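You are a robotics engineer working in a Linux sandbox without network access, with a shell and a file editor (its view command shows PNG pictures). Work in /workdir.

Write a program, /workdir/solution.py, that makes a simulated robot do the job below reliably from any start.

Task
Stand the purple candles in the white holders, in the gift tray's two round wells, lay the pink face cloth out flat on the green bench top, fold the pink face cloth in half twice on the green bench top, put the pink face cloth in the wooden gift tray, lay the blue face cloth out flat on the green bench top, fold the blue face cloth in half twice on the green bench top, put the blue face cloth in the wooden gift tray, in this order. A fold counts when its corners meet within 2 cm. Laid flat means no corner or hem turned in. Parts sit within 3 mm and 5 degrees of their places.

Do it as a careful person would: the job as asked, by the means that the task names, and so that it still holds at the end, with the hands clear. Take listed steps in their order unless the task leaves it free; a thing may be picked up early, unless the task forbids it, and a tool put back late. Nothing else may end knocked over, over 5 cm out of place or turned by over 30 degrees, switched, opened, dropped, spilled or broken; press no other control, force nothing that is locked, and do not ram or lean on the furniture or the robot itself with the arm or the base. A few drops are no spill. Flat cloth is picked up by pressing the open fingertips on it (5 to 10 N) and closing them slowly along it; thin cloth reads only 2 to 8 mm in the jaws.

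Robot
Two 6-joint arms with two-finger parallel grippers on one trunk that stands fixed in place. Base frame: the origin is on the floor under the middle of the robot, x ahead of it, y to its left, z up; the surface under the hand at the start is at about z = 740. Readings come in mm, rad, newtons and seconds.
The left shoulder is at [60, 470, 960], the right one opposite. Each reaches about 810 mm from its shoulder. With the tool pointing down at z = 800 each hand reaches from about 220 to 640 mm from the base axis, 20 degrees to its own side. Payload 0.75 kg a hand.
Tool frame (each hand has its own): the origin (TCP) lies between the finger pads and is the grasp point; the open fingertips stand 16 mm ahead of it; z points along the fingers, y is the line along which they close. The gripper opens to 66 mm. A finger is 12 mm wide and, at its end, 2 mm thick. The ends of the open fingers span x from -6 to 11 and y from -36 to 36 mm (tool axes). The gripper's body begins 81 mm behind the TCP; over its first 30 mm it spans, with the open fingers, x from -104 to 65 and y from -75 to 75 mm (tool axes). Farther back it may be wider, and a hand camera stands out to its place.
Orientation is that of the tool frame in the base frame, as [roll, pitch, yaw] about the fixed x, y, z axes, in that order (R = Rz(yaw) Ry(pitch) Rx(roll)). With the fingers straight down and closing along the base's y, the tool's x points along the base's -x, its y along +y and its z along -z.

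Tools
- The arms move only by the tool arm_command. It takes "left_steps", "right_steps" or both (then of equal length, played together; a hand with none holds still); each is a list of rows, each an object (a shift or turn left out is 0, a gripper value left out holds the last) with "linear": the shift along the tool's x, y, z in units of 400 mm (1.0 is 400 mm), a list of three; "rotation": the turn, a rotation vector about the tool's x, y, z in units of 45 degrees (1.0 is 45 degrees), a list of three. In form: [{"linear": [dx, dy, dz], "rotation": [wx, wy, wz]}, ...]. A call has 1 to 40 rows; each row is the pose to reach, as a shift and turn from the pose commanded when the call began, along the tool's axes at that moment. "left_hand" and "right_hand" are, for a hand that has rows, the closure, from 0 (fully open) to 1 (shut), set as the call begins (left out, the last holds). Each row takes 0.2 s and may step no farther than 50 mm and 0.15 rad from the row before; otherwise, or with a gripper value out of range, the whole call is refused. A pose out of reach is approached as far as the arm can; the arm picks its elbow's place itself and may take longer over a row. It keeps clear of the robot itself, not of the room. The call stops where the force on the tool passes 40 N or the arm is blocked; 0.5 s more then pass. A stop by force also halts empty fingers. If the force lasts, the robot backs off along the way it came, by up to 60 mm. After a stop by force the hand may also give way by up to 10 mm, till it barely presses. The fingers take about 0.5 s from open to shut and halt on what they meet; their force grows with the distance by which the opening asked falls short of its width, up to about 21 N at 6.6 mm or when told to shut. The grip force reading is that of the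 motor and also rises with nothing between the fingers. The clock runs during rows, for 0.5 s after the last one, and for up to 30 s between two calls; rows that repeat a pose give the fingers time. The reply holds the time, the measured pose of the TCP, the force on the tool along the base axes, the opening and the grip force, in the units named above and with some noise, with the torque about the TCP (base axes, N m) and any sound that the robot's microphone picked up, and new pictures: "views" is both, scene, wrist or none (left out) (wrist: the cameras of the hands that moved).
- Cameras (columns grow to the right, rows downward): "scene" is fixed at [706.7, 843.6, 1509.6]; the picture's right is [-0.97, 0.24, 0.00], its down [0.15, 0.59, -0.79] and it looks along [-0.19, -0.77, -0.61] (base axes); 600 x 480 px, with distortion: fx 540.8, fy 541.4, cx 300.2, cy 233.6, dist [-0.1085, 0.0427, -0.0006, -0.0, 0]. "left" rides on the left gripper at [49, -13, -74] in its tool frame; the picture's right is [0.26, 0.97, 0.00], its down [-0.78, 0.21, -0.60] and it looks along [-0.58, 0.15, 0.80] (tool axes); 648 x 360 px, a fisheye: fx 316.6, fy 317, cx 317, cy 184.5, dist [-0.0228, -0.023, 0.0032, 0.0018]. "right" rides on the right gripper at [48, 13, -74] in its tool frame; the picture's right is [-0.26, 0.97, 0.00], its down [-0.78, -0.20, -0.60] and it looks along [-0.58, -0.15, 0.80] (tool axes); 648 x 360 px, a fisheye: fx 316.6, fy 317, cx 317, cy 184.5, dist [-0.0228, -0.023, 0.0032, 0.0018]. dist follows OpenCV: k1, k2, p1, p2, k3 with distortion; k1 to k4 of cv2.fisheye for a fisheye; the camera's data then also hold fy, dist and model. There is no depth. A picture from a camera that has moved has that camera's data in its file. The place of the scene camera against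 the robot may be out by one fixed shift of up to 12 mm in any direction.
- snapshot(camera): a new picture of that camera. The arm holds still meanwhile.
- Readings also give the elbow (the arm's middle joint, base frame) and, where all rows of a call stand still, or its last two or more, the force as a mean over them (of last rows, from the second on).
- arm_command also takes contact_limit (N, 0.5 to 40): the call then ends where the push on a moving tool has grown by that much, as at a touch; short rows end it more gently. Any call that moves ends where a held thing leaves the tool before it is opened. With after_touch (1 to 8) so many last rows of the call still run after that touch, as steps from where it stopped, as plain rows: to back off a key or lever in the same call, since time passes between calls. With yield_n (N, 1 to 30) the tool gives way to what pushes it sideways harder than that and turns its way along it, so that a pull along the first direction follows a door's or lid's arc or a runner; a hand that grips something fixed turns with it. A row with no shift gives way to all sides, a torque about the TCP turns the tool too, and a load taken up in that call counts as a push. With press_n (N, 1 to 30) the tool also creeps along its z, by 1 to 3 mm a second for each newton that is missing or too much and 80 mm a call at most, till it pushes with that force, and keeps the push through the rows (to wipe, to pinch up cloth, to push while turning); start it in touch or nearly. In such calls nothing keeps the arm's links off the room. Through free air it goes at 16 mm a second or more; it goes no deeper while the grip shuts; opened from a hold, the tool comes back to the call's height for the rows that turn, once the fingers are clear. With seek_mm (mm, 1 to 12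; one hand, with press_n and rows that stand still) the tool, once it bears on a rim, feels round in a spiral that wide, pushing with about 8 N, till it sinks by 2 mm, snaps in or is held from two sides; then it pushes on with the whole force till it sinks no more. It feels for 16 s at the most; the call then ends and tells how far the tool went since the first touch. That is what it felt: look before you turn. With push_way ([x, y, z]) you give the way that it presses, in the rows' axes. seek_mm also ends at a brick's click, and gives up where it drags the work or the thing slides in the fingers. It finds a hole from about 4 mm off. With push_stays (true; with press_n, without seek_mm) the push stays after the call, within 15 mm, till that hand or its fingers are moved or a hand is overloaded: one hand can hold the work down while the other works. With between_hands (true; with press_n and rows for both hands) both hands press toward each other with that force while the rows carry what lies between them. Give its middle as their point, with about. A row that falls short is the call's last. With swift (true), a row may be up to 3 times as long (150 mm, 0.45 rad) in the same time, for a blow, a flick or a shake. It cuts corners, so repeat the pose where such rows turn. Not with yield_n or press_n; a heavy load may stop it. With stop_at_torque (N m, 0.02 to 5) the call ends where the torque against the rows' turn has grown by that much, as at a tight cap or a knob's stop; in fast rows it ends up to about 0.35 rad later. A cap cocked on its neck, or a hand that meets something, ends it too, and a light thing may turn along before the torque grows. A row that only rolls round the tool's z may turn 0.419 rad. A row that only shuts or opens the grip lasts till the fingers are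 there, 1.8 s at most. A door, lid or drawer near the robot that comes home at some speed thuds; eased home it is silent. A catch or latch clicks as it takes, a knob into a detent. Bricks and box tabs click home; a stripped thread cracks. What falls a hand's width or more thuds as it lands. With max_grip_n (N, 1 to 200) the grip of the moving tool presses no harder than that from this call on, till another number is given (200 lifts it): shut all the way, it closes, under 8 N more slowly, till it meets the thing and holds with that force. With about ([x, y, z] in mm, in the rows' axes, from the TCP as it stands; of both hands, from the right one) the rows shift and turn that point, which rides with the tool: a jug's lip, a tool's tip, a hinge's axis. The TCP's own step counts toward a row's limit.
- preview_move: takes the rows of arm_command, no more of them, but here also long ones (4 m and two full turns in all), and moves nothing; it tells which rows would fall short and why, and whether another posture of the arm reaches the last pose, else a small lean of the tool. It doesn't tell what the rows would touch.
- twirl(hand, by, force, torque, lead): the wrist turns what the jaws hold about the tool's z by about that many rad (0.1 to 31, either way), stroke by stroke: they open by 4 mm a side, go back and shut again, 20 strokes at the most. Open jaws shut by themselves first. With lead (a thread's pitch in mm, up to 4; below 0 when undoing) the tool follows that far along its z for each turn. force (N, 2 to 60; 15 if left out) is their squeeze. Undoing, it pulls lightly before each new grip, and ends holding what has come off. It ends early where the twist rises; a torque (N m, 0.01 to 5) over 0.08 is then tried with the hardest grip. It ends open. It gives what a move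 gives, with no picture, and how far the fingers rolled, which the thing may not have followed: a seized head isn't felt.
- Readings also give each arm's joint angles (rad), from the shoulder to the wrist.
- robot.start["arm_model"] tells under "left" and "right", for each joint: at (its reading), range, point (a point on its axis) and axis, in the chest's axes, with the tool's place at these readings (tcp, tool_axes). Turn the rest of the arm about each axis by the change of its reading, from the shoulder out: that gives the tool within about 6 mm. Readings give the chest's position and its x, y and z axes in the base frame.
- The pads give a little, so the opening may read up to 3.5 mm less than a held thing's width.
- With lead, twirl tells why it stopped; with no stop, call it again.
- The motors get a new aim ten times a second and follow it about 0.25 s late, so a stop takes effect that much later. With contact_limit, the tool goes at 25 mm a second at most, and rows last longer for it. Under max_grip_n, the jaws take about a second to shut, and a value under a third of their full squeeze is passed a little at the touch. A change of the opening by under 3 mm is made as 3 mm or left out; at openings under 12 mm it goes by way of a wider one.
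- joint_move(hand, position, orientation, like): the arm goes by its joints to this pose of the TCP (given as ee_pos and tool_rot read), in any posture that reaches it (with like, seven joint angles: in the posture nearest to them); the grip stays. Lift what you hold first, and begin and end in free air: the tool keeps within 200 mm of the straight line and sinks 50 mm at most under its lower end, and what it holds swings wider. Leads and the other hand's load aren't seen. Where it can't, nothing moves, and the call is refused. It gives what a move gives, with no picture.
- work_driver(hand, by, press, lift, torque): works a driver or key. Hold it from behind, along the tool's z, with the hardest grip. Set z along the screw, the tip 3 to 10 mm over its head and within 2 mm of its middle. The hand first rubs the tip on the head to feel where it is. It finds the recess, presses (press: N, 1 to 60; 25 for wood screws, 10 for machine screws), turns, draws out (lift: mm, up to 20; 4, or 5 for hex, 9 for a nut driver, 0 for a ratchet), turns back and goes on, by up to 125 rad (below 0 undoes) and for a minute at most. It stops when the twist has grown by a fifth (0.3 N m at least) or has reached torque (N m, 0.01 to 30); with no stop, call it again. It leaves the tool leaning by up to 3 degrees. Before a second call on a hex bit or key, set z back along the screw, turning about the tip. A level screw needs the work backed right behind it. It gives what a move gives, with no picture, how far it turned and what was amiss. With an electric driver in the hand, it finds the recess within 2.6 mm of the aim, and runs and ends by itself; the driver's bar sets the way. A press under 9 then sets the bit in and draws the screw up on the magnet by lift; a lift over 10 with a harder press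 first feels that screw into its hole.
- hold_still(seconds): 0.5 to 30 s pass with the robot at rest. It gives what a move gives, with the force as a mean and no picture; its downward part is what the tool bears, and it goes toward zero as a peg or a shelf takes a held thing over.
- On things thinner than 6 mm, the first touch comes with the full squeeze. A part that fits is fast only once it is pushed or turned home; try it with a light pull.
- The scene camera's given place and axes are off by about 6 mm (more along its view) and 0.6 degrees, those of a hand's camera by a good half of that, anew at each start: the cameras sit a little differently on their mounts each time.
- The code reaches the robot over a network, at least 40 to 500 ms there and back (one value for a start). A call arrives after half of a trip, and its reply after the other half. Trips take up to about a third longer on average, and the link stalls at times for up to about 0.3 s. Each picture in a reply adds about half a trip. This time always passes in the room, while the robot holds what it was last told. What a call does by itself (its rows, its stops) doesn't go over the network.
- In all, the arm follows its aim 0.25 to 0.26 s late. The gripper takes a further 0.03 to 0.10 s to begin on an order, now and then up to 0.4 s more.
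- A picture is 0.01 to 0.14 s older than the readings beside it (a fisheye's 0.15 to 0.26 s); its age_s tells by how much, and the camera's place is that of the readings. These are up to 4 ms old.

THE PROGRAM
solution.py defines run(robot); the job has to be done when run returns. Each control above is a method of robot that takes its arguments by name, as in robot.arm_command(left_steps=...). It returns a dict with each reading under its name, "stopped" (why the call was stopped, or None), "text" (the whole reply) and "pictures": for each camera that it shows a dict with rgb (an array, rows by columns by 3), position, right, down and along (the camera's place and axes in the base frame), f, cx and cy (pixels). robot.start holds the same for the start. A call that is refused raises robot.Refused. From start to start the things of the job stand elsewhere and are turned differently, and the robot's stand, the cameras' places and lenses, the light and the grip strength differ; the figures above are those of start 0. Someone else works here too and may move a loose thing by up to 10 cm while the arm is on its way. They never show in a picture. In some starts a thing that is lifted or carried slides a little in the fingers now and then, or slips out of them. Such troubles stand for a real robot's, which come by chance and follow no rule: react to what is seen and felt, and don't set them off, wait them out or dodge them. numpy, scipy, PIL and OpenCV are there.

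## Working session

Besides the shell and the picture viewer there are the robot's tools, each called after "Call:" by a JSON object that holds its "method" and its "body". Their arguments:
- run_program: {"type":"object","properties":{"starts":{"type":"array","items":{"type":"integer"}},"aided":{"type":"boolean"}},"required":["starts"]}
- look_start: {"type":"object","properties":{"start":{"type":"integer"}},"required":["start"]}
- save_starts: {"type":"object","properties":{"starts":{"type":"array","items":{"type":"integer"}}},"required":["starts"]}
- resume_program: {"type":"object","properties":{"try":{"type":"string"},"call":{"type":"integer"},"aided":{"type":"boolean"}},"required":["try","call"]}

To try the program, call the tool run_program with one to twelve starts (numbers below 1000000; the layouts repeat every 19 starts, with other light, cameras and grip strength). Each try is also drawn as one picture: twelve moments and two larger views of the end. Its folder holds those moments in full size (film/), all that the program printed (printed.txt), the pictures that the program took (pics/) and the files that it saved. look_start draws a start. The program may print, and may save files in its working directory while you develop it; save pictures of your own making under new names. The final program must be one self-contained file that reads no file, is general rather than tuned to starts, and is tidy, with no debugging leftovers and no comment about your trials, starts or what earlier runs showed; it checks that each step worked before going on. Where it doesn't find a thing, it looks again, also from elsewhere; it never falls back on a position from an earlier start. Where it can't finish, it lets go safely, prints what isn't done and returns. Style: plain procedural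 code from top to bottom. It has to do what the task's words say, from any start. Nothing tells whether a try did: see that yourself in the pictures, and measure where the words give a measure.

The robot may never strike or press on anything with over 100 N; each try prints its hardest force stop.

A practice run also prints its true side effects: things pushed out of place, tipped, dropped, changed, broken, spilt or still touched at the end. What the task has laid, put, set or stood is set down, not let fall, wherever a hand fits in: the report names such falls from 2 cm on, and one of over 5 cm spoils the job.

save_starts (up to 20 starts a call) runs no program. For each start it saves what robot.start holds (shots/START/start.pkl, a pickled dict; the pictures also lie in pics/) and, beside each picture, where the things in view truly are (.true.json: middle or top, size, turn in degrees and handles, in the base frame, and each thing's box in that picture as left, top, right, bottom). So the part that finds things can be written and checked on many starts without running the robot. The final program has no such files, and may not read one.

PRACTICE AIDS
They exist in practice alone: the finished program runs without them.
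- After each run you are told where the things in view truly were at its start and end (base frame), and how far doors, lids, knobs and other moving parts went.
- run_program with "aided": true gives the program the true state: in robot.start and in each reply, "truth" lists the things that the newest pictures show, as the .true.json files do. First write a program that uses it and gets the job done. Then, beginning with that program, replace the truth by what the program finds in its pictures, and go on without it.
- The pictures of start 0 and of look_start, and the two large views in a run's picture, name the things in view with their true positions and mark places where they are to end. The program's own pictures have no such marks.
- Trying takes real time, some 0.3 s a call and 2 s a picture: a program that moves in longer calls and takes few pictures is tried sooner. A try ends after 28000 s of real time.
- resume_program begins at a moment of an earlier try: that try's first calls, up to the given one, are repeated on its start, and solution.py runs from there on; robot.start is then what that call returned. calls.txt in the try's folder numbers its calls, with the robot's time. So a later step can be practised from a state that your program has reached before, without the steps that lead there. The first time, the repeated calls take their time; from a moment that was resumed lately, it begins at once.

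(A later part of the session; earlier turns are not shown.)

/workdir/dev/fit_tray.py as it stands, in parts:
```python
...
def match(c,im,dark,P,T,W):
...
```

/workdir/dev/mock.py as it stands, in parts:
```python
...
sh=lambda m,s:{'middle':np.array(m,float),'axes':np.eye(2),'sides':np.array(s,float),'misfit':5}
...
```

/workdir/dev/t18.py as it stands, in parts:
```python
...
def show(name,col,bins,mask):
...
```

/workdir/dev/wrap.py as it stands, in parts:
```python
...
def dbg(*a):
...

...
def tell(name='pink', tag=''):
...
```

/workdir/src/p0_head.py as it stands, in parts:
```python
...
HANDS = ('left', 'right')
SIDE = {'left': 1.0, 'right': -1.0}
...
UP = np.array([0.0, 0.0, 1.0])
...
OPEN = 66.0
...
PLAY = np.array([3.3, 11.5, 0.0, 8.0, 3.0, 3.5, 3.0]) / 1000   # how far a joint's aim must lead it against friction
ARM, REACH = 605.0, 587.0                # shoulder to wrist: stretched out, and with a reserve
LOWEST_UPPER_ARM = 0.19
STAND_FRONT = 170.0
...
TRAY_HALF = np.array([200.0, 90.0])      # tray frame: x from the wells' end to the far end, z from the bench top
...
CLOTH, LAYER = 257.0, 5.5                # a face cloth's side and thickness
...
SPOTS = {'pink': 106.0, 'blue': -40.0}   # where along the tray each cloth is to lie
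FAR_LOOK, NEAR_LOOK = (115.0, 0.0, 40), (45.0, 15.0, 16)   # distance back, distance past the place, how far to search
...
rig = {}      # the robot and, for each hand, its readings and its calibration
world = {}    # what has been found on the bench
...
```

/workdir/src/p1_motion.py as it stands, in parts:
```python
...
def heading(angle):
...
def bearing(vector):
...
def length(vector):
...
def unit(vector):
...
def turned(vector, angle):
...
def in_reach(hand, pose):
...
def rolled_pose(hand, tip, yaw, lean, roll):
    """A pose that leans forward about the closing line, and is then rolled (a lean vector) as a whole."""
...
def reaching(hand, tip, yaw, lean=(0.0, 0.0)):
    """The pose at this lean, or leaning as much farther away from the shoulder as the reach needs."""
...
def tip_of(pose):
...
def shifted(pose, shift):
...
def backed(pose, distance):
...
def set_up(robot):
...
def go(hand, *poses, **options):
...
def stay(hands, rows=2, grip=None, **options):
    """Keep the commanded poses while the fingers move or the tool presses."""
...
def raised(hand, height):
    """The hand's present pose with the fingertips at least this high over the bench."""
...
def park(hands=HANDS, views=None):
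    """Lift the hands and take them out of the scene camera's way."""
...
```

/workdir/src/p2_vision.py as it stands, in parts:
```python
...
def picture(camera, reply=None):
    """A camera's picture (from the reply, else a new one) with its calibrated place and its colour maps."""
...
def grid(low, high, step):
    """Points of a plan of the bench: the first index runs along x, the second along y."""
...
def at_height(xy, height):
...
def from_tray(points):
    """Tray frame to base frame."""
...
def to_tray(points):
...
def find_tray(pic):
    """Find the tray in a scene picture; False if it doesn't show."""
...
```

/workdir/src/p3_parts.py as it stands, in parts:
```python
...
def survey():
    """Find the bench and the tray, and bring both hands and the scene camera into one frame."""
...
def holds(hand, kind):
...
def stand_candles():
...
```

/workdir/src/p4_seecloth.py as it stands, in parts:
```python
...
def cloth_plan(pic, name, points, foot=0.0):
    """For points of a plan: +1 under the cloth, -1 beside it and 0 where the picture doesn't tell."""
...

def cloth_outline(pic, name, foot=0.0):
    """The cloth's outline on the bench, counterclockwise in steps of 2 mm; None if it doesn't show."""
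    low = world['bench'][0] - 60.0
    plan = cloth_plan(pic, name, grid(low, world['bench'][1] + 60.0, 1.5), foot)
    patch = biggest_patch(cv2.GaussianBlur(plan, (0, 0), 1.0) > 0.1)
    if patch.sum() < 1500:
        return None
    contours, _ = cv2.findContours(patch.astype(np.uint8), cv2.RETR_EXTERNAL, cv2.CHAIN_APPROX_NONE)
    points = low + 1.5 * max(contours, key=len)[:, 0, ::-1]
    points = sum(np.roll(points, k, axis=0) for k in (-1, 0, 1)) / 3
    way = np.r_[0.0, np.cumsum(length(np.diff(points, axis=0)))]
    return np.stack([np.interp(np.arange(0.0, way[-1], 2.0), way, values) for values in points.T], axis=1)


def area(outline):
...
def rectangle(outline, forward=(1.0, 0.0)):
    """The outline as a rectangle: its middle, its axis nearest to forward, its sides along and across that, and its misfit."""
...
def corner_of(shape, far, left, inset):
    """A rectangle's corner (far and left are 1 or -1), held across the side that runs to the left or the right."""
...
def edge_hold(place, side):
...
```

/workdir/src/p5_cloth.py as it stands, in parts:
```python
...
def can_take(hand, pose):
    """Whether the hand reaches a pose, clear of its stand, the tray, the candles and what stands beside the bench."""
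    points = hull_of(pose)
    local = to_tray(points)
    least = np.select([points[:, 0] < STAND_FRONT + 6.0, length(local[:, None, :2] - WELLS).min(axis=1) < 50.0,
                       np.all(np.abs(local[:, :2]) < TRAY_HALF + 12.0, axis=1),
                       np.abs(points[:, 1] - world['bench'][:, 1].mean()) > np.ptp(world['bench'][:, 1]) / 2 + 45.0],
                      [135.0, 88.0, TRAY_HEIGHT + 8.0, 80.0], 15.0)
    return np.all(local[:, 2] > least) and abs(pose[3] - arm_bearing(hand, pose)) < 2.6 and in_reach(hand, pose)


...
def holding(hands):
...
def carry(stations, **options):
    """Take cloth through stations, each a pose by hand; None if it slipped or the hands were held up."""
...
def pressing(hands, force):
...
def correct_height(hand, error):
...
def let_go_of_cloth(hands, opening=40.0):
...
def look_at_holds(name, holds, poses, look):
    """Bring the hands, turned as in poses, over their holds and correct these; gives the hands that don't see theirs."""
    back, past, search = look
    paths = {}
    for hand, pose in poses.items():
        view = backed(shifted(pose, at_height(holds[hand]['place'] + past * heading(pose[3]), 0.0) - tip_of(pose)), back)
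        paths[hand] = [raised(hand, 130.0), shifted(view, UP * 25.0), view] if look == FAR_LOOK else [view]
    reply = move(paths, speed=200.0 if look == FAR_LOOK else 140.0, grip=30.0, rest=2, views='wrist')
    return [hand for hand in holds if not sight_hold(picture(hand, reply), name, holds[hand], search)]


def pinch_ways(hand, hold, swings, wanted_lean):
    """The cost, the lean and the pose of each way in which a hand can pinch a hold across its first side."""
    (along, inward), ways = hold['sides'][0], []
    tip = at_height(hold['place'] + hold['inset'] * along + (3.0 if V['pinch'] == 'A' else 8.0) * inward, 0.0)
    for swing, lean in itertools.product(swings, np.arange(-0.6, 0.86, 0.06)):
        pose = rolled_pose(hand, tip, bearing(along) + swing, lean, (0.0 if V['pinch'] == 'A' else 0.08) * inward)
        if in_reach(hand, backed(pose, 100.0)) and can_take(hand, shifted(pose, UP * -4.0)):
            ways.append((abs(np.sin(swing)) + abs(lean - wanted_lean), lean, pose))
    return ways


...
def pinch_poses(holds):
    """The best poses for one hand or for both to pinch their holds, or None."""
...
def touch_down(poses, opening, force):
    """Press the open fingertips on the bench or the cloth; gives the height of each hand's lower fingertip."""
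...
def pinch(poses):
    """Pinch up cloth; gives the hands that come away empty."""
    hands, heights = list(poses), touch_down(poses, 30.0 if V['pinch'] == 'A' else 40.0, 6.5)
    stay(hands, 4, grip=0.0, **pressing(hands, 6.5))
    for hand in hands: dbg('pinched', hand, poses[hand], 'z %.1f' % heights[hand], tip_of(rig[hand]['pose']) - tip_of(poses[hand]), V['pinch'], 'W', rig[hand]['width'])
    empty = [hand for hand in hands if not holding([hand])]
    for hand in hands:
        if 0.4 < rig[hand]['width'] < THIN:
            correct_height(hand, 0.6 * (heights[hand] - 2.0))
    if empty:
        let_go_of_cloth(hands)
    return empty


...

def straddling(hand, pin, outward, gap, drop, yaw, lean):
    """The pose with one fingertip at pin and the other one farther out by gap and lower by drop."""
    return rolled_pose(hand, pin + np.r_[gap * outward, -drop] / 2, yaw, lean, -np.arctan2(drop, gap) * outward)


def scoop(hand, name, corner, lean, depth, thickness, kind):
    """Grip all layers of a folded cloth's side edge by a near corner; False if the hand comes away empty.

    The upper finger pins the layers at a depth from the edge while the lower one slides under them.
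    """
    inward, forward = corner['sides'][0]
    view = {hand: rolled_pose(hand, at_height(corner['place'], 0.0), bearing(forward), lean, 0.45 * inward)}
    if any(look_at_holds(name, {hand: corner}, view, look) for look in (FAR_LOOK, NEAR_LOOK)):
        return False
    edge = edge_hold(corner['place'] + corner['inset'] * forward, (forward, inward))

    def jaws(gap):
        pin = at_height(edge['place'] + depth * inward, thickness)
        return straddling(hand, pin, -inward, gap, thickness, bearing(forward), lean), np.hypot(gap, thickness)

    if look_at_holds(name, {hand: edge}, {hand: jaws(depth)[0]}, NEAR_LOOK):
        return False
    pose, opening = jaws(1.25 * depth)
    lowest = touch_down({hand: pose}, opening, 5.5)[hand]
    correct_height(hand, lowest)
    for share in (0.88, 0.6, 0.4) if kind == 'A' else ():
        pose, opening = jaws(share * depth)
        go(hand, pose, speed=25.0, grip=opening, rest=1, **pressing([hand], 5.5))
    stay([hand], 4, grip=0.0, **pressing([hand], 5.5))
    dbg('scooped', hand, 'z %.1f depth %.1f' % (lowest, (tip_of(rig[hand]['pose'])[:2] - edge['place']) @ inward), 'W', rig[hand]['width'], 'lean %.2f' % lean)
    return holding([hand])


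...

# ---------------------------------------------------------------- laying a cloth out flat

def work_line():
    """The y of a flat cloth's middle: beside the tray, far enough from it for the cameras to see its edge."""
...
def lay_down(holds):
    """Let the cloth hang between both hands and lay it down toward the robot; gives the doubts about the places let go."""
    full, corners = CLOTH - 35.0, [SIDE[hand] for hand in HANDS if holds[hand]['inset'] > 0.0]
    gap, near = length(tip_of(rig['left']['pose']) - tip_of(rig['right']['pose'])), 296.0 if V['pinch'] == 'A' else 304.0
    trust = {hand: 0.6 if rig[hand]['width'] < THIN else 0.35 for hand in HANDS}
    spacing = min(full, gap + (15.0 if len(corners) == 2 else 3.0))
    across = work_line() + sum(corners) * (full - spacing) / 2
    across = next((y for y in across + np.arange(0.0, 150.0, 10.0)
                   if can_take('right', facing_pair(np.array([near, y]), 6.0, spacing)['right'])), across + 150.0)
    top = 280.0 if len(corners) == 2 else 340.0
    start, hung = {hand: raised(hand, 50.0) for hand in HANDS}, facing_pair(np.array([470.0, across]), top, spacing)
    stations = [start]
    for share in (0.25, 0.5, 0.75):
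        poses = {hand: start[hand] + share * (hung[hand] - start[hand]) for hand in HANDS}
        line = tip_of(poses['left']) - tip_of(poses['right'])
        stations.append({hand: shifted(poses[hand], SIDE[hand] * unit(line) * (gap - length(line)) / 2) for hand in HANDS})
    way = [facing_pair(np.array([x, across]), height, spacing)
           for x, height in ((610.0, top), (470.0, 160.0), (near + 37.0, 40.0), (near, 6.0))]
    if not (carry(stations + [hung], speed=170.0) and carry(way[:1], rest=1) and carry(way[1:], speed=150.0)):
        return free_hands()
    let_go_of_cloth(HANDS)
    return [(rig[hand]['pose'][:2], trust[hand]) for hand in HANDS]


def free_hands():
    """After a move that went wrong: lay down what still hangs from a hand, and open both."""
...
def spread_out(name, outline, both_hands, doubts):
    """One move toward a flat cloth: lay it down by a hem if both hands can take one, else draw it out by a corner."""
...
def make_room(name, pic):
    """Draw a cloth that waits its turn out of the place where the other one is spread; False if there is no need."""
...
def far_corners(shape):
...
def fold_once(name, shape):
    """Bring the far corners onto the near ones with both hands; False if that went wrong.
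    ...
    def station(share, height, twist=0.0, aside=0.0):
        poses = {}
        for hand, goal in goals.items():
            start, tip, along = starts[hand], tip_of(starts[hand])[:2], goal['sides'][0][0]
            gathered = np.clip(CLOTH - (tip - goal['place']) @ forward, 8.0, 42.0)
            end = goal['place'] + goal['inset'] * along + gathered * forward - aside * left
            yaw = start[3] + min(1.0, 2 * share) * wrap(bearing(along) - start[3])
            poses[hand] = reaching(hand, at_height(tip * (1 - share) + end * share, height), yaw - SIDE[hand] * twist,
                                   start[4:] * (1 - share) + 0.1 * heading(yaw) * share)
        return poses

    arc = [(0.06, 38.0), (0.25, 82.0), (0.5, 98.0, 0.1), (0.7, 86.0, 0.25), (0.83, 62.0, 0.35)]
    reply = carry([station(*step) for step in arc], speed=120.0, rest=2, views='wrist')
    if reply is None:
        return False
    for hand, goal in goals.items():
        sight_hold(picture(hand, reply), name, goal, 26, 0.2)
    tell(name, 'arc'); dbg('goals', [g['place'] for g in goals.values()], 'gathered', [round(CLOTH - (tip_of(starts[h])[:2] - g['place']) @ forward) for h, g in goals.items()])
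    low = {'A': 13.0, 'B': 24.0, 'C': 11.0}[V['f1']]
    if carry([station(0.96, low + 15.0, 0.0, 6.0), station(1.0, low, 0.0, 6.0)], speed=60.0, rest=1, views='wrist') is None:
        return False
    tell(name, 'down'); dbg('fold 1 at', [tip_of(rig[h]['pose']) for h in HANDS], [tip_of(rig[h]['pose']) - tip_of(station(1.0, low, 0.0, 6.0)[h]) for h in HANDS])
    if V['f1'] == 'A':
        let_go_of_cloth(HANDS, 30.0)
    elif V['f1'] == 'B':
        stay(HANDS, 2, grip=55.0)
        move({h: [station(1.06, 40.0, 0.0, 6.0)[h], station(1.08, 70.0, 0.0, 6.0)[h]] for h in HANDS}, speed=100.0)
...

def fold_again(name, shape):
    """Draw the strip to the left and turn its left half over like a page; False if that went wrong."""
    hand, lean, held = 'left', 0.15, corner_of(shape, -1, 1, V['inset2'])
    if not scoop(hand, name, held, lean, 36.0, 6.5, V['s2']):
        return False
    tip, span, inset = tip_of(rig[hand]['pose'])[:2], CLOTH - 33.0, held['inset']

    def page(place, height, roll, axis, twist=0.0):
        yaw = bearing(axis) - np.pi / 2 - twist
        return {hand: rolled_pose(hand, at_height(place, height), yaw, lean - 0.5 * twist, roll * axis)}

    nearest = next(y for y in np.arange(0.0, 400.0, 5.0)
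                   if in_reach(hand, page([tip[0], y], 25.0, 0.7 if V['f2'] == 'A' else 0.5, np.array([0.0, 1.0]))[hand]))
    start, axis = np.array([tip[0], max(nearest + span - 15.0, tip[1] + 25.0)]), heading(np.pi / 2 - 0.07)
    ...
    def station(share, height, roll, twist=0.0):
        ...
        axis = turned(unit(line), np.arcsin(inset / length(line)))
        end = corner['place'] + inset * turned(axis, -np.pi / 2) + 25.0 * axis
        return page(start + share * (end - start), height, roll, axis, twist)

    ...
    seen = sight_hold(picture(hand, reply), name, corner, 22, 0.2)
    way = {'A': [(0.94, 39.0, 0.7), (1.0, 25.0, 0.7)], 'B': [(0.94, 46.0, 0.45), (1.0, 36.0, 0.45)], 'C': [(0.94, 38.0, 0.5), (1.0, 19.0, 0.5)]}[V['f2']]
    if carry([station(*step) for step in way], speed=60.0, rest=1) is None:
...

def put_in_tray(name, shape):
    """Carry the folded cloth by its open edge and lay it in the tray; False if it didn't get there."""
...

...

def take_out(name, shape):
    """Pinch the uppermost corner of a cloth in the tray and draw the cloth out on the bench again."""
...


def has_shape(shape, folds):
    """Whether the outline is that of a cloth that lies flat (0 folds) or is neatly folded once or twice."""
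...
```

```bash
cd /workdir; python3 - <<'EOF'
import json,numpy as np
for s,ns in ((23,(563,564)),(27,(165,166,178,179)),(28,(228,229,500,501,626,627)),(29,(135,136)),(23,(328,329,330,422,423)),(21,(267,268))):
    L=[json.loads(l) for l in open(f'runs/031_start{s}/log.jsonl')]
    for n in ns:
        e=L[n]; print(s,n,np.round(e['left_ee_pos']),e['left_joint angles'],e['left_wrist_force'],{k:v for k,v in e['kw'].items() if k not in ('push_way',)},(e['stopped'] or '')[75:250])
EOF
grep -n "holder\|votive" runs/031_start31/printed.txt | head -5; grep -v "quiet" runs/031_start31/dbg.txt | sed -n '1,/CANDLES/p' | grep -E "seated|down|stand|in " | cut -c1-120
```

```text
23 563 [524.  40. 867.] [0.67, 0.925, 0.0, 0.784, 0.271, 1.14, -0.646] [5.5, -4.0, 3.0] {'views': 'wrist', 'left_steps': 18, 'left_hand': 0.5454545454545454} 
23 564 [540.   6. 830.] [0.693, 1.194, 0.0, 0.386, 0.274, 1.234, -0.599] [-5.5, 4.5, 0.1] {'views': 'wrist', 'left_steps': 5, 'left_hand': 0.5454545454545454} N (the readings are from after the stop); the commanded pose is now the measured one
27 165 [537.  68. 862.] [0.642, 0.965, 0.0, 0.702, 0.192, 1.257, -0.555] [2.1, -1.3, 2.8] {'views': 'wrist', 'left_steps': 17, 'left_hand': 0.5454545454545454} 
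27 166 [556.  32. 908.] [0.665, 1.082, 0.0, 0.346, 0.202, 1.347, -0.501] [-0.8, 0.6, 5.1] {'views': 'wrist', 'left_steps': 5, 'left_hand': 0.5454545454545454} N (the readings are from after the stop); the commanded pose is now the measured one
27 178 [486.  32. 898.] [0.77, 1.11, 0.0, 0.274, 0.091, 1.651, -0.237] [-6.0, 7.0, 0.6] {'views': 'wrist', 'left_steps': 17, 'left_hand': 0.5454545454545454} 
27 179 [496.  20. 915.] [0.766, 1.08, 0.0, 0.286, 0.108, 1.571, -0.246] [-6.9, 7.4, 0.8] {'views': 'wrist', 'left_steps': 6, 'left_hand': 0.5454545454545454} N (the readings are from after the stop); the commanded pose is now the measured one
28 228 [527.  71. 846.] [0.621, 1.045, 0.0, 0.599, 0.274, 1.384, -0.714] [15.5, -12.0, -0.5] {'views': 'wrist', 'left_steps': 17, 'left_hand': 0.5454545454545454} 
28 229 [544.  25. 870.] [0.656, 1.14, 0.0, 0.361, 0.3, 1.344, -0.679] [-16.2, 11.8, 7.4] {'views': 'wrist', 'left_steps': 5, 'left_hand': 0.5454545454545454} N (the readings are from after the stop); the commanded pose is now the measured one
28 500 [440.  -7. 856.] [0.897, 1.03, 0.0, 0.572, 0.002, 1.431, 0.339] [6.3, -7.6, 2.3] {'views': 'wrist', 'left_steps': 17, 'left_hand': 0.5454545454545454} 
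28 501 [458. -25. 884.] [0.89, 1.117, 0.0, 0.318, 0.01, 1.492, 0.339] [-4.3, 5.8, 7.2] {'views': 'wrist', 'left_steps': 5, 'left_hand': 0.5454545454545454} N (the readings are from after the stop); the commanded pose is now the measured one
28 626 [424. -18. 848.] [0.82, 1.026, 0.0, 0.641, 0.342, 1.386, -1.026] [11.9, -12.3, 0.5] {'views': 'wrist', 'left_steps': 22, 'left_hand': 0.5454545454545454} 
28 627 [424. -74. 854.] [0.855, 1.152, 0.0, 0.415, 0.44, 1.312, -1.016] [-12.4, 13.7, 0.7] {'views': 'wrist', 'left_steps': 5, 'left_hand': 0.5454545454545454} N (the readings are from after the stop); the commanded pose is now the measured one
29 135 [342. 288. 801.] [0.389, 0.265, 0.0, 2.25, 0.564, 0.607, -2.1] [1.7, 0.0, 4.4] {'views': 'wrist', 'left_steps': 5, 'left_hand': 0.5454545454545454, 'right_steps': 5, 'right_hand': 0.5454545454545454} 
29 136 [354. 287. 762.] [0.38, 0.415, 0.0, 2.199, 0.634, 0.541, -2.182] [0.9, 1.0, 7.2] {'left_steps': 5, 'left_hand': 0.3939393939393939, 'right_steps': 5, 'right_hand': 0.3939393939393939} N (the readings are from after the stop); the commanded pose is now the measured one
23 328 [369. 182. 762.] [0.724, 0.489, 0.0, 2.026, 0.161, 0.36, 0.607] [-6.5, 7.6, 24.3] {'press_n': 5.5, 'left_steps': 3, 'left_hand': 0.5100007496117126} 
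23 329 [370. 184. 761.] [0.719, 0.489, 0.0, 2.028, 0.159, 0.358, 0.609] [1.8, -1.9, -0.6] {'press_n': 5.5, 'left_steps': 3, 'left_hand': 0.6582300431611747} N (the readings are from after the stop); the commanded pose is now the measured one
23 330 [374. 182. 761.] [0.641, 0.487, 0.0, 2.108, 0.972, 0.269, -0.269] [0.8, -1.2, -1.7] {'press_n': 5.5, 'left_steps': 4, 'left_hand': 0.7606204453880667} N (the readings are from after the stop); the commanded pose is now the measured one
23 422 [346. 186. 759.] [0.663, 0.452, 0.0, 2.224, 1.431, 0.241, -0.656] [-10.5, 13.7, 26.0] {'press_n': 5.5, 'left_steps': 3, 'left_hand': 0.7606204453880667} 
23 423 [347. 187. 758.] [0.661, 0.456, 0.0, 2.225, 1.463, 0.239, -0.691] [1.3, 0.2, 2.3] {'press_n': 5.5, 'left_steps': 4, 'left_hand': 1.0} N (the readings are from after the stop); the commanded pose is now the measured one
21 267 [266. 191. 756.] [0.923, 0.374, 0.0, 2.299, 0.082, 0.239, -0.677] [-5.6, 5.9, 10.0] {'press_n': 6.5, 'left_steps': 6, 'right_steps': 6} 
21 268 [264. 189. 758.] [0.932, 0.368, 0.0, 2.295, 0.086, 0.248, -0.695] [3.6, -2.4, 2.4] {'press_n': 6.5, 'left_steps': 4, 'left_hand': 1.0, 'right_steps': 4, 'right_hand': 1.0} N (the readings are from after the stop) (hand on the robot's body); the commanded pose is now the measured one
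[7 22s] stand holder 0 right [ 522.9 -159.3] 0.59 0.00
[20 48s] in [ 0.5  2.5 -5.5]
[21 50s] down [ -0.    1.3 -15.6]
[23 53s] seated holder 57 [-2.3 -0.7  0. ] [ 0.2 -0.3  1.6]
[24 56s] stand holder 1 right [298.9 -35.3] 1.07 0.00
[37 82s] in [ 0.8  0.6 -5.9]
[38 84s] down [  1.    1.  -15.4]
[40 87s] seated holder 58 [-1.3 -0.4 -0. ] [-0.5  0.8 -1.9]
[41 90s] stand candle 0 right [ 392.9 -143.3] 0.78 0.00
[54 115s] in [-1.6 -0.7 -5.4]
[55 118s] down [  0.3  -0.4 -35.5]
[57 121s] seated candle 0.69
[58 124s] stand candle 1 right [424.9  -9.3] 0.90 0.25
[68 143s] STOPPED stopped in row 6 (right hand): the force on the tool changed by as much as was asked; the commanded po
[71 150s] stand candle 1 right [428.9 -37.3] 0.87 0.00
[84 176s] in [-1.6 -0.9 -6.1]
[85 178s] down [ -1.4  -1.  -36.9]
[87 181s] seated candle 0.90
```

```bash
cd /workdir; python3 - <<'EOF'
import re,glob,collections,numpy as np
C=collections.defaultdict(list); O=collections.defaultdict(list)
for run in sorted(glob.glob('runs/031*')):
    last=None; pend=None
    for l in open(run+'/dbg.txt'):
        m=re.match(r'\[(\d+) (\d+)s\] (.*)',l)
        if not m: continue
        x=m.group(3)
        if x.startswith('pinched'):
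            w=x.split(); C[w[-3]].append(float(w[-1])); 
            if pend is not None: pend[1].append((w[-3],float(w[-1])))
        elif x.startswith('TRUTH folds 0'):
            op=float(re.search(r'open (\S+)',x).group(1))
            if pend and pend[1] and all(w>0.4 for _,w in pend[1]): O[pend[1][0][0],len(pend[1]),'hi' if pend[0]>0.6 else 'lo'].append(op)
            pend=[op,[]]
        elif x.startswith('VARIANTS') or x.startswith('MAKE'): pend=None
for k,v in C.items(): v=np.array(v); print(k,len(v),'miss',(v<0.4).sum(),np.percentile(v,[10,25,50,75,90]))
for k in sorted(O): v=np.array(O[k]); print(k,len(v),'mean %.2f'%v.mean(),'flat',(v>0.985).sum(),'>.85',(v>.85).sum())
EOF
grep -v quiet runs/031_start32/dbg.txt | sed -n '/PACKED pink/,$p' | grep -E "TRUTH|SHAPE" | cut -c1-150 | sed -n 7,16p;  grep -v quiet runs/031_start31/dbg.txt | grep -A1 "TRUTH folds 2" | cut -c1-150; grep -v quiet runs/031_start24/dbg.txt | tail -12 | cut -c1-170
```

```text
B 198 miss 3 [2.7  3.6  4.   4.6  5.96]
A 210 miss 21 [0.54 2.3  2.6  3.5  4.31]
('A', 1, 'hi') 5 mean 0.51 flat 0 >.85 0
('A', 1, 'lo') 32 mean 0.46 flat 0 >.85 0
('A', 2, 'hi') 24 mean 0.93 flat 14 >.85 21
('A', 2, 'lo') 26 mean 0.71 flat 6 >.85 10
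('B', 1, 'hi') 9 mean 0.48 flat 0 >.85 0
('B', 1, 'lo') 43 mean 0.45 flat 0 >.85 0
('B', 2, 'hi') 18 mean 0.95 flat 8 >.85 15
('B', 2, 'lo') 34 mean 0.79 flat 10 >.85 16
[400 1197s] TRUTH folds 0 blue 515,-183,5 541,69,12 288,92,3 268,-159,27 sides [253, 254, 252, 248] spread 356 open 0.99 top 28
[400 1197s] SHAPE 0 [251.  235.2] misfit 12 area 0.89 [404.  -39.8]
[411 1231s] TRUTH folds 0 blue 288,-158,16 276,95,4 535,109,3 539,-148,6 sides [253, 259, 257, 251] spread 363 open 1.00 top 27
[411 1231s] SHAPE 0 [255.  234.7] misfit 11 area 0.89 [410.2 -18.5]
[422 1265s] TRUTH folds 0 blue 539,-148,12 539,107,4 281,105,6 285,-148,26 sides [255, 258, 253, 254] spread 361 open 1.00 top 27
[422 1265s] SHAPE 0 [254.5 233.8] misfit 6 area 0.89 [410.6 -13.4]
[432 1300s] TRUTH folds 0 blue 389,165,3 381,324,4 411,187,4 328,-8,3 sides [159, 140, 212, 183] spread 336 open 0.51 top 40
[432 1300s] SHAPE 0 [136.6 293.3] misfit 65 area 0.49 [386.6 154.1]
[443 1334s] TRUTH folds 0 blue 365,72,10 404,103,3 512,-76,14 283,-159,33 sides [50, 209, 244, 245] spread 288 open 0.77 top 40
[443 1334s] SHAPE 0 [235.8 231.4] misfit 74 area 0.68 [357.7  12.6]
[193 501s] TRUTH folds 2 pink 296,56,20 283,50,3 292,47,12 302,38,17 sides [14, 9, 13, 19] spread 22 open 0.27 top 40
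[193 501s] SHAPE 2 [132.7 151.6] misfit 10 area 0.29 [353.1 120.8]
--
[287 781s] TRUTH folds 2 pink 294,66,17 296,53,9 291,60,6 290,78,28 sides [13, 9, 18, 13] spread 25 open 0.27 top 35
[287 781s] SHAPE 2 [134.5 154.2] misfit 12 area 0.30 [352.5 138.4]
--
[374 1045s] TRUTH folds 2 pink 293,48,12 287,55,7 296,44,24 304,31,13 sides [9, 14, 15, 20] spread 29 open 0.27 top 39
[374 1045s] SHAPE 2 [130.1 153. ] misfit 14 area 0.29 [356.8 117.6]
[541 1570s] in tray [583.3  31.7] misfit 46 [142.9 700.4]
[542 1578s] SHORT right  row 27 (row 27: joint 2 at its end (1 is at the shoulder); short by 7.0 mm and 0.017 rad)
[543 1579s] SHORT right  row 3 (row 3: joint 2 at its end (1 is at the shoulder); short by 0.0 mm and 0.0 rad)
[544 1584s] SHORT right  row 2 (row 2: joint 2 at its end (1 is at the shoulder); short by 0.0 mm and 0.0 rad)
[545 1586s] take out 1 W 0.00
[548 1594s] TRUTH folds 0 blue 446,-356,11 465,-362,12 413,-343,8 406,-331,9 sides [20, 55, 14, 47] spread 66 open 0.28 top 44
[548 1594s] in tray [581.9  31.5] misfit 47 [142.8 700.4]
[549 1601s] SHORT right  row 28 (row 28: joint 2 at its end (1 is at the shoulder); short by 29.0 mm and 0.035 rad)
[550 1603s] SHORT right  row 4 (row 4: joint 2 at its end (1 is at the shoulder); short by 0.0 mm and 0.0 rad)
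[551 1608s] SHORT right  row 3 (row 3: joint 2 at its end (1 is at the shoulder); short by 0.0 mm and 0.0 rad)
[552 1610s] take out 0 W 0.00
[554 1613s] PACKED blue
```

```bash
cd /workdir; cp -r src src_031; python3 - <<'EOF'
s=open('src/p5_cloth.py').read()
def rep(a,b,n=1):
    global s
    assert s.count(a)>=1,a
    s=s.replace(a,b)
rep("points[:, 0] < STAND_FRONT + 6.0","points[:, 0] < STAND_FRONT + 16.0")
rep("""        view = backed(shifted(pose, at_height(holds[hand]['place'] + past * heading(pose[3]), 0.0) - tip_of(pose)), back)
""","""        view = backed(shifted(pose, at_height(holds[hand]['place'] + past * heading(pose[3]), 0.0) - tip_of(pose)), back)
        view = reaching(hand, tip_of(view), view[3], view[4:])
""")
rep("(3.0 if V['pinch'] == 'A' else 8.0) * inward","8.0 * inward")
rep("(0.0 if V['pinch'] == 'A' else 0.08) * inward","0.08 * inward")
rep("30.0 if V['pinch'] == 'A' else 40.0, 6.5","40.0, 6.5")
rep("V['pinch'], 'W'","'B', 'W'")
rep("296.0 if V['pinch'] == 'A' else 304.0","304.0")
a=s.index("def scoop("); b=s.index("# ---------------------------------------------------------------- laying a cloth out flat")
s=s[:a]+'''def scoop(hand, name, corner, lean, steps):
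    """Grip all layers of a folded cloth's side edge by a near corner; False if the hand comes away empty.

    Each step tells how far the lower finger has slid under the edge, and how far inward and above it the upper one is.
    """
    inward, forward = corner['sides'][0]
    view = {hand: rolled_pose(hand, at_height(corner['place'], 0.0), bearing(forward), lean, 0.45 * inward)}
    if any(look_at_holds(name, {hand: corner}, view, look) for look in (FAR_LOOK, NEAR_LOOK)):
        return False
    edge = edge_hold(corner['place'] + corner['inset'] * forward, (forward, inward))

    def jaws(under, gap, rise):
        tip = at_height(edge['place'] + (under + gap / 2) * inward, rise / 2)
        return rolled_pose(hand, tip, bearing(forward), lean, np.arctan2(rise, gap) * inward), np.hypot(gap, rise)

    if look_at_holds(name, {hand: edge}, {hand: jaws(*steps[0])[0]}, NEAR_LOOK):
        return False
    pose, opening = jaws(*steps[0])
    lowest = touch_down({hand: pose}, opening, V['force'])[hand]
    correct_height(hand, lowest)
    if V.get('watch'): picture(hand)
    for step in steps[1:]:
        pose, opening = jaws(*step)
        go(hand, pose, speed=25.0, grip=opening, rest=1, views='wrist' if V.get('watch') else None, **pressing([hand], V['force']))
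    stay([hand], 4, grip=0.0, **pressing([hand], V['force']))
    dbg('scooped', hand, 'z %.1f depth %.1f' % (lowest, (tip_of(rig[hand]['pose'])[:2] - edge['place']) @ inward), 'W', rig[hand]['width'], 'lean %.2f' % lean)
    return holding([hand])


'''+s[b:]
a=s.index("def straddling("); b=s.index("def scoop(")
s=s[:a]+s[b:]
rep("end = goal['place'] + goal['inset'] * along + gathered * forward - aside * left","end = goal['place'] + goal['inset'] * along + (gathered - 1.5 + 3.5 * SIDE[hand]) * forward - aside * left")
a=s.index("    low = {'A': 13.0"); b=s.index("def fold_again")
s=s[:a]+'''    if carry([station(0.96, 28.0, 0.0, 6.0), station(1.0, 13.0, 0.0, 6.0)], speed=60.0, rest=1) is None:
        return False
    tell(name, 'down')
    let_go_of_cloth(HANDS, 30.0)
    return True


'''+s[b:]
rep("corner_of(shape, -1, 1, V['inset2'])\n    if not scoop(hand, name, held, lean, 36.0, 6.5, V['s2']):","corner_of(shape, -1, 1, 38.0)\n    V['force'] = 5.5\n    if not scoop(hand, name, held, lean, [(-9.0, 45.0, 6.5)]):")
rep("0.7 if V['f2'] == 'A' else 0.5","0.5")
rep("end = corner['place'] + inset * turned(axis, -np.pi / 2) + 25.0 * axis","end = corner['place'] + (inset + 3.0) * turned(axis, -np.pi / 2) + 28.0 * axis")
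a=s.index("    way = {'A': [(0.94, 39.0, 0.7)"); b=s.index("def put_in_tray")
s=s[:a]+'''    if carry([station(0.94, 46.0, 0.45), station(1.0, 36.0, 0.45)], speed=60.0, rest=1) is None:
        return False
    dbg('fold 2 at', tip_of(rig[hand]['pose']), 'W', rig[hand]['width'], 'edge', corner['place'], seen)
    stay([hand], 2, grip=58.0)
    go(hand, station(1.08, 60.0, 0.4)[hand], station(1.1, 90.0, 0.3)[hand], speed=80.0)
    return True


'''+s[b:]
a=s.index("def put_in_tray"); b=s.index("def take_out")
s=s[:a]+'''def put_in_tray(name, shape, trial=False):
    """Carry the folded cloth by its open edge and lay it in the tray; False if it didn't get there."""
    hand, yaw, corner = 'right', world['tray'][2], corner_of(shape, -1, -1, V['inset3'])
    way = [(40.0, 165.0, 0.7), (35.0, 115.0, 0.65), (0.0, 75.0, 0.6), (-20.0, 45.0, 0.6), (-28.0, 22.0, 0.6)]
    if V['t'] == 'B':
        way[3:] = [(-12.0, 58.0, 0.55), (-22.0, 38.0, 0.5)]

    def station(across, height, roll, lean):
        tip = from_tray([SPOTS[name] - shape['sides'][0] / 2 + corner['inset'], across, height])
        return rolled_pose(hand, tip, yaw, lean, roll * heading(yaw + np.pi / 2))

    def reaches(lean):
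        grasp = rolled_pose(hand, at_height(corner['place'] + [corner['inset'], 25.0], 5.0), 0.0, lean, np.array([0.0, 0.4]))
        return all(in_reach(hand, pose) for pose in [grasp] + [station(*step, lean) for step in way])

    lean = next(filter(reaches, np.arange(0.0, 0.7, 0.05)), 0.7)
    V['force'] = V['f3']
    if not scoop(hand, name, corner, lean, SCOOPS[V['s3']]):
        return False
    pose = rig[hand]['pose']; tell(name, 'scooped')
    if not carry([{hand: shifted(pose, UP * 35.0)}, {hand: shifted(pose, [0.0, 15.0, 70.0])}], speed=100.0, rest=2, views='wrist'):
        return False
    dbg('lifted W', rig[hand]['width']); tell(name, 'lifted')
    if trial:
        tip, inward = tip_of(pose)[:2], corner['sides'][0][0]
        def back(off, height, roll):
            return rolled_pose(hand, at_height(tip + off * inward, height), pose[3], lean, roll * inward)
        if V['t'] == 'A':
            carry([{hand: back(0.0, 40.0, 0.6)}, {hand: back(-8.0, 17.0, 0.6)}], speed=80.0, rest=1)
            stay([hand], 2, grip=34.0)
            go(hand, back(-30.0, 43.0, 0.55), back(-46.0, 90.0, 0.4), speed=80.0)
        else:
            carry([{hand: back(4.0, 53.0, 0.55)}, {hand: back(-6.0, 33.0, 0.5)}], speed=80.0, rest=1)
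            stay([hand], 2, grip=60.0)
            go(hand, back(-20.0, 65.0, 0.4), back(-30.0, 100.0, 0.3), speed=80.0)
        return False
    if not carry([{hand: shifted(pose, [0.0, 10.0, 165.0])}], speed=120.0, rest=2, views='both'):
        return False
    tell(name, 'hung')
    if not carry([{hand: station(*way[0], lean)}], speed=120.0, rest=2, views='scene'):
        return False
    dbg('over tray W', rig[hand]['width']); tell(name, 'over')
    if not carry([{hand: station(*step, lean)} for step in way[1:]], speed=80.0, rest=1, views='wrist'):
        return False
    if V['t'] == 'A':
        stay([hand], 2, grip=34.0)
        go(hand, station(-50.0, 48.0, 0.55, lean), station(-66.0, 100.0, 0.4, lean), speed=80.0)
    else:
        stay([hand], 2, grip=60.0)
        go(hand, station(-36.0, 70.0, 0.4, lean), station(-45.0, 105.0, 0.3, lean), speed=80.0)
    return True


'''+s[b:]
open('src/p5_cloth.py','w').write(s)
s=open('src/p4_seecloth.py').read()
rep('''def cloth_outline(pic, name, foot=0.0):
    """The cloth's outline on the bench, counterclockwise in steps of 2 mm; None if it doesn't show."""
    low = world['bench'][0] - 60.0
    plan = cloth_plan(pic, name, grid(low, world['bench'][1] + 60.0, 1.5), foot)''','''def cloth_outline(pic, name, foot=0.0, region=None):
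    """The cloth's outline on the bench, counterclockwise in steps of 2 mm; None if it doesn't show."""
    low, high = world['bench'] + [[-60.0], [60.0]] if region is None else region
    plan = cloth_plan(pic, name, grid(low, high, 1.5), foot)''')
open('src/p4_seecloth.py','w').write(s)
s=open('src/p0_head.py').read()
rep("ARM, REACH = 605.0, 587.0","ARM, REACH = 605.0, 585.0")
open('src/p0_head.py','w').write(s)
EOF
cat > dev/x3.py <<'EOF'
V = dict(t='A', inset3=48.0, s3='A', f3=5.5)
RNG = [None]
SCOOPS = {'A': [(-9.5, 47.5, 17.0), (4.6, 33.4, 17.0), (15.0, 23.0, 17.0), (23.0, 15.0, 17.0)],
          'D': [(-9.0, 49.0, 24.0), (12.0, 28.0, 23.0), (25.0, 15.0, 16.0)],
          'S': [(-8.0, 34.0, 28.0), (30.0, 34.0, 28.0), (30.0, 18.0, 17.0)],
          'E': [(-8.0, 60.0, 23.0), (14.0, 38.0, 23.0), (32.0, 20.0, 19.0)]}


def pick_variants():
    r = RNG[0]
    V.update(t=str(r.choice(list('AB'))), s3=str(r.choice(list('ADDSSEE'))), f3=float(r.choice([4.0, 7.0])), inset3=float(r.choice([36.0, 48.0])))


def check_views(name, shape, folds, hand='right'):
    f, l = shape['axes']; h = 18.0 if folds == 3 else 0.0
    for tag, d, back, height, lean in [('y', f, shape['sides'][0] / 2 - 10.0, 110.0, 0.0), ('d', unit(f + l), 120.0, 45.0, 0.35)][:1 + (folds == 3)]:
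        tip = at_height(shape['middle'] - d * back, height + h)
        go(hand, raised(hand, 100.0), reaching(hand, tip + UP * 40, bearing(d), lean * d), reaching(hand, tip, bearing(d), lean * d), grip=OPEN, rest=2, views='wrist'); tell(name, 'check%d%s' % (folds, tag))


def pack_cloth(name, rounds, until):
    for _ in range(4):
        try:
            return pack_cloth_(name, rounds, until)
        except Exception:
            dbg('EXC', _tb.format_exc())


def pack_cloth_(name, rounds, until):
    folds, doubts, stale, widest, rooms, trials = 0, [], 0, 0.0, 0, 0
    while _CLK[0] < until:
        doubts += free_hands()
        pic = picture('scene', park(views='scene'))
        c = tell(name, 'folds %d' % folds)
        if name == 'pink' and folds == 0 and rooms < 3 and make_room('blue', pic):
            rooms += 1
            continue
        outline = cloth_outline(pic, name)
        if outline is None:
            continue
        if np.all(np.abs(to_tray(at_height(outline.mean(axis=0), 0.0))[:2]) < TRAY_HALF):
            shape = rectangle(cloth_outline(pic, name, 18.0, world['tray'][:2] + np.array([[-220.0, -130.0], [220.0, 130.0]])), heading(world['tray'][2]))
            dbg('in tray', shape['sides'], 'misfit %.0f' % shape['misfit'], to_tray(at_height(shape['middle'], 0.0))[:2] - [SPOTS[name], 0.0])
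            if folds == 3:
                check_views(name, shape, 3)
                rounds -= 1
                if rounds == 0 or _CLK[0] > until - 200:
                    return
            doubts, folds = take_out(name, shape), 0
            continue
        shape = rectangle(outline)
        dbg('SHAPE', folds, shape['sides'], 'misfit %.0f area %.2f' % (shape['misfit'], area(outline) / CLOTH ** 2), shape['middle'])
        if folds == 3 or (folds == 2 and length(c[:, None, :2] - c[:, :2]).max() > 40.0) or (folds < 2 and not has_shape(shape, folds)):
            folds = 0
        if folds == 2:
            find_tray(pic)
            if trials == 0:
                check_views(name, shape, 2)
            pick_variants(); V['watch'] = trials < 2; dbg('SCOOPV', V)
            trials += 1
            folds += put_in_tray(name, shape, trials < 5 and _CLK[0] < until - 80 and shape['middle'][1] > work_line() - 10.0)
            V['watch'] = False
        elif folds == 1:
            folds += fold_again(name, shape)
        elif has_shape(shape, 0) and shape['axes'][0, 0] > 0.96 and pinch_poses(far_corners(shape)):
            dbg('VARIANTS', V)
            folds += fold_once(name, shape)
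            stale, widest, doubts, trials = 0, 0.0, [], 0
        else:
            stale = 0 if area(outline) > 1.03 * widest else stale + 1
            widest = max(widest, area(outline))
            if spread_out(name, outline, stale < 2, doubts) == 1:
                stale, widest = 0, 0.0


def run(robot):
    set_up(robot)
    RNG[0] = np.random.default_rng(int(abs(rig['left']['read_at'][0] * 1000 + rig['right']['read_at'][1] * 77)))
    survey()
    stand_candles()
    dbg('CANDLES DONE')
    try:
        pack_cloth('pink', 3, 950.0)
        dbg('PACKED pink')
    except GiveUp as problem:
        dbg('GAVE UP', problem)
    free_hands()
    park()


EOF
./build.sh dev/x3.py; cat dev/mock.py | head -60
```

```text
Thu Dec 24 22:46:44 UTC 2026
"""dry run of cloth moves on an ideal robot without vision"""
import sys, json, numpy as np
NS={}; src=open('/workdir/solution.py').read().split('# ======== development only')[0]; exec(compile(src,'sol','exec'),NS)
from scipy.spatial.transform import Rotation
from off import start_of, load
import traceback as _tb
NS.update(dbg=lambda *a:None,tell=lambda *a:None,_CLK=[0],_tb=_tb)
class Bot:
    def __init__(s,start): s.start=start; s.r={k:v for k,v in start.items() if k!='pictures'}; s.t=0; s.Refused=Exception
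    def hold_still(s,seconds): return s.r
    def arm_command(s,**k):
        s.r=dict(s.r,stopped=None)
        for h in ('left','right'):
            if h+'_steps' in k:
                rows=k[h+'_steps']; assert 1<=len(rows)<=40
                a=np.array([[0]*6]+[r['linear']+r['rotation'] for r in rows]); d=np.diff(a,axis=0)
                assert np.linalg.norm(d[:,:3],axis=1).max()*400<50,'step'; 
                q=Rotation.from_rotvec(a[:,3:]*np.pi/4); assert (q[:-1].inv()*q[1:]).magnitude().max()<0.15,'turn'
                R=NS['rig'][h]['sent_axes']; s.r[h+'_ee_pos']=np.array(s.r[h+'_ee_pos'])+R@a[-1,:3]*400
                s.r[h+'_tool_rot']=(Rotation.from_matrix(R)*q[-1]*Rotation.from_matrix(R).inv()*Rotation.from_euler('xyz',s.r[h+'_tool_rot'])).as_euler('xyz')
                if h+'_hand' in k: s.r[h+'_width']=max(3.0,66*(1-k[h+'_hand']))
                n=len(rows)
        s.t+=0.2*n+0.8
        return s.r
def setup(run='029_start1',n=111):
    e=load('/workdir/runs/'+run)[n]; bot=Bot(start_of(int(run.split('start')[1]))); NS['set_up'](bot)
    NS['world'].update(tray=np.array(e['world']['tray']),bench=np.array(e['world']['bench']),filled=['candle']*2,eye=np.array([700,800,1500.]))
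    NS['picture']=lambda *a:{}; NS['sight_hold']=lambda *a,**k:True; NS['PLAY']=NS['PLAY']*0
    old=NS['move']
    def move(paths,*a,**k):
        for h,ps in paths.items():
            for p in ps:
                w=NS['wrist_offset'](h,*NS['as_read'](h,p))
                if np.linalg.norm(w)>600: print('   far',h,p.round(2),np.linalg.norm(w).round(),_tb.extract_stack()[-3].name,_tb.extract_stack()[-4].name)
        return old(paths,*a,**k)
    NS['move']=move
    return bot
sh=lambda m,s:{'middle':np.array(m,float),'axes':np.eye(2),'sides':np.array(s,float),'misfit':5}
if __name__=='__main__':
    for run,n in (('029_start1',111),('029_start8',156)):
        bot=setup(run,n); g=NS; g['RNG'][0]=np.random.default_rng(0); y=g['work_line']()
        for k in range(5):
            g['pick_variants'](); t=bot.t; g['park']()
            r=[g['fold_once']('pink',sh([411,y],[257,257]))]; g['park'](); g['check_views']('pink',sh([385,y],[129,265]),1); g['park'](['right'])
            r+=[g['fold_again']('pink',sh([385,y],[129,265]))]; p=g['rig']['left']['pose'].round(); g['park'](); g['check_views']('pink',sh([385,p[1]+70],[132,132]),2,'right')
            r+=[g['put_in_tray']('pink',sh([385,p[1]+70],[132,132]))]; g['park'](); m=g['from_tray']([106,0,0])[:2]; g['check_views']('pink',sh(m,[132,132]),3,'right'); g['take_out']('pink',sh(m,[132,132]))
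            print(g['V'],r,p[:2],round(bot.t-t))
```

```bash
cd /workdir/dev; python3 - <<'EOF'
s=open('mock.py').read()
s=s.replace("g['check_views']('pink',sh([385,y],[129,265]),1); g['park'](['right'])","pass")
s=s.replace("r+=[g['put_in_tray']('pink',sh([385,p[1]+70],[132,132]))]","r+=[g['put_in_tray']('pink',sh([385,p[1]+70],[132,132]),True),g['put_in_tray']('pink',sh([385,p[1]+70],[132,132]))]")
open('mock.py','w').write(s)
EOF
python3 mock.py 2>&1 | tail -22
```

```text
{'t': 'B', 'inset3': 36.0, 's3': 'S', 'f3': 7.0, 'force': 7.0} [True, True, False, True] [347.  44.] 145
{'t': 'A', 'inset3': 36.0, 's3': 'A', 'f3': 4.0, 'force': 4.0} [True, True, False, True] [347.  44.] 147
{'t': 'B', 'inset3': 48.0, 's3': 'E', 'f3': 7.0, 'force': 7.0} [True, True, False, True] [347.  44.] 143
{'t': 'B', 'inset3': 48.0, 's3': 'S', 'f3': 7.0, 'force': 7.0} [True, True, False, True] [347.  44.] 146
{'t': 'A', 'inset3': 36.0, 's3': 'E', 'f3': 7.0, 'force': 7.0} [True, True, False, True] [347.  44.] 146
{'t': 'B', 'inset3': 36.0, 's3': 'S', 'f3': 7.0, 'force': 7.0} [True, True, False, True] [347.  44.] 143
{'t': 'A', 'inset3': 36.0, 's3': 'A', 'f3': 4.0, 'force': 4.0} [True, True, False, True] [347.  44.] 145
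{'t': 'B', 'inset3': 48.0, 's3': 'E', 'f3': 7.0, 'force': 7.0} [True, True, False, True] [347.  44.] 141
{'t': 'B', 'inset3': 48.0, 's3': 'S', 'f3': 7.0, 'force': 7.0} [True, True, False, True] [347.  44.] 143
{'t': 'A', 'inset3': 36.0, 's3': 'E', 'f3': 7.0, 'force': 7.0} [True, True, False, True] [347.  44.] 144
```

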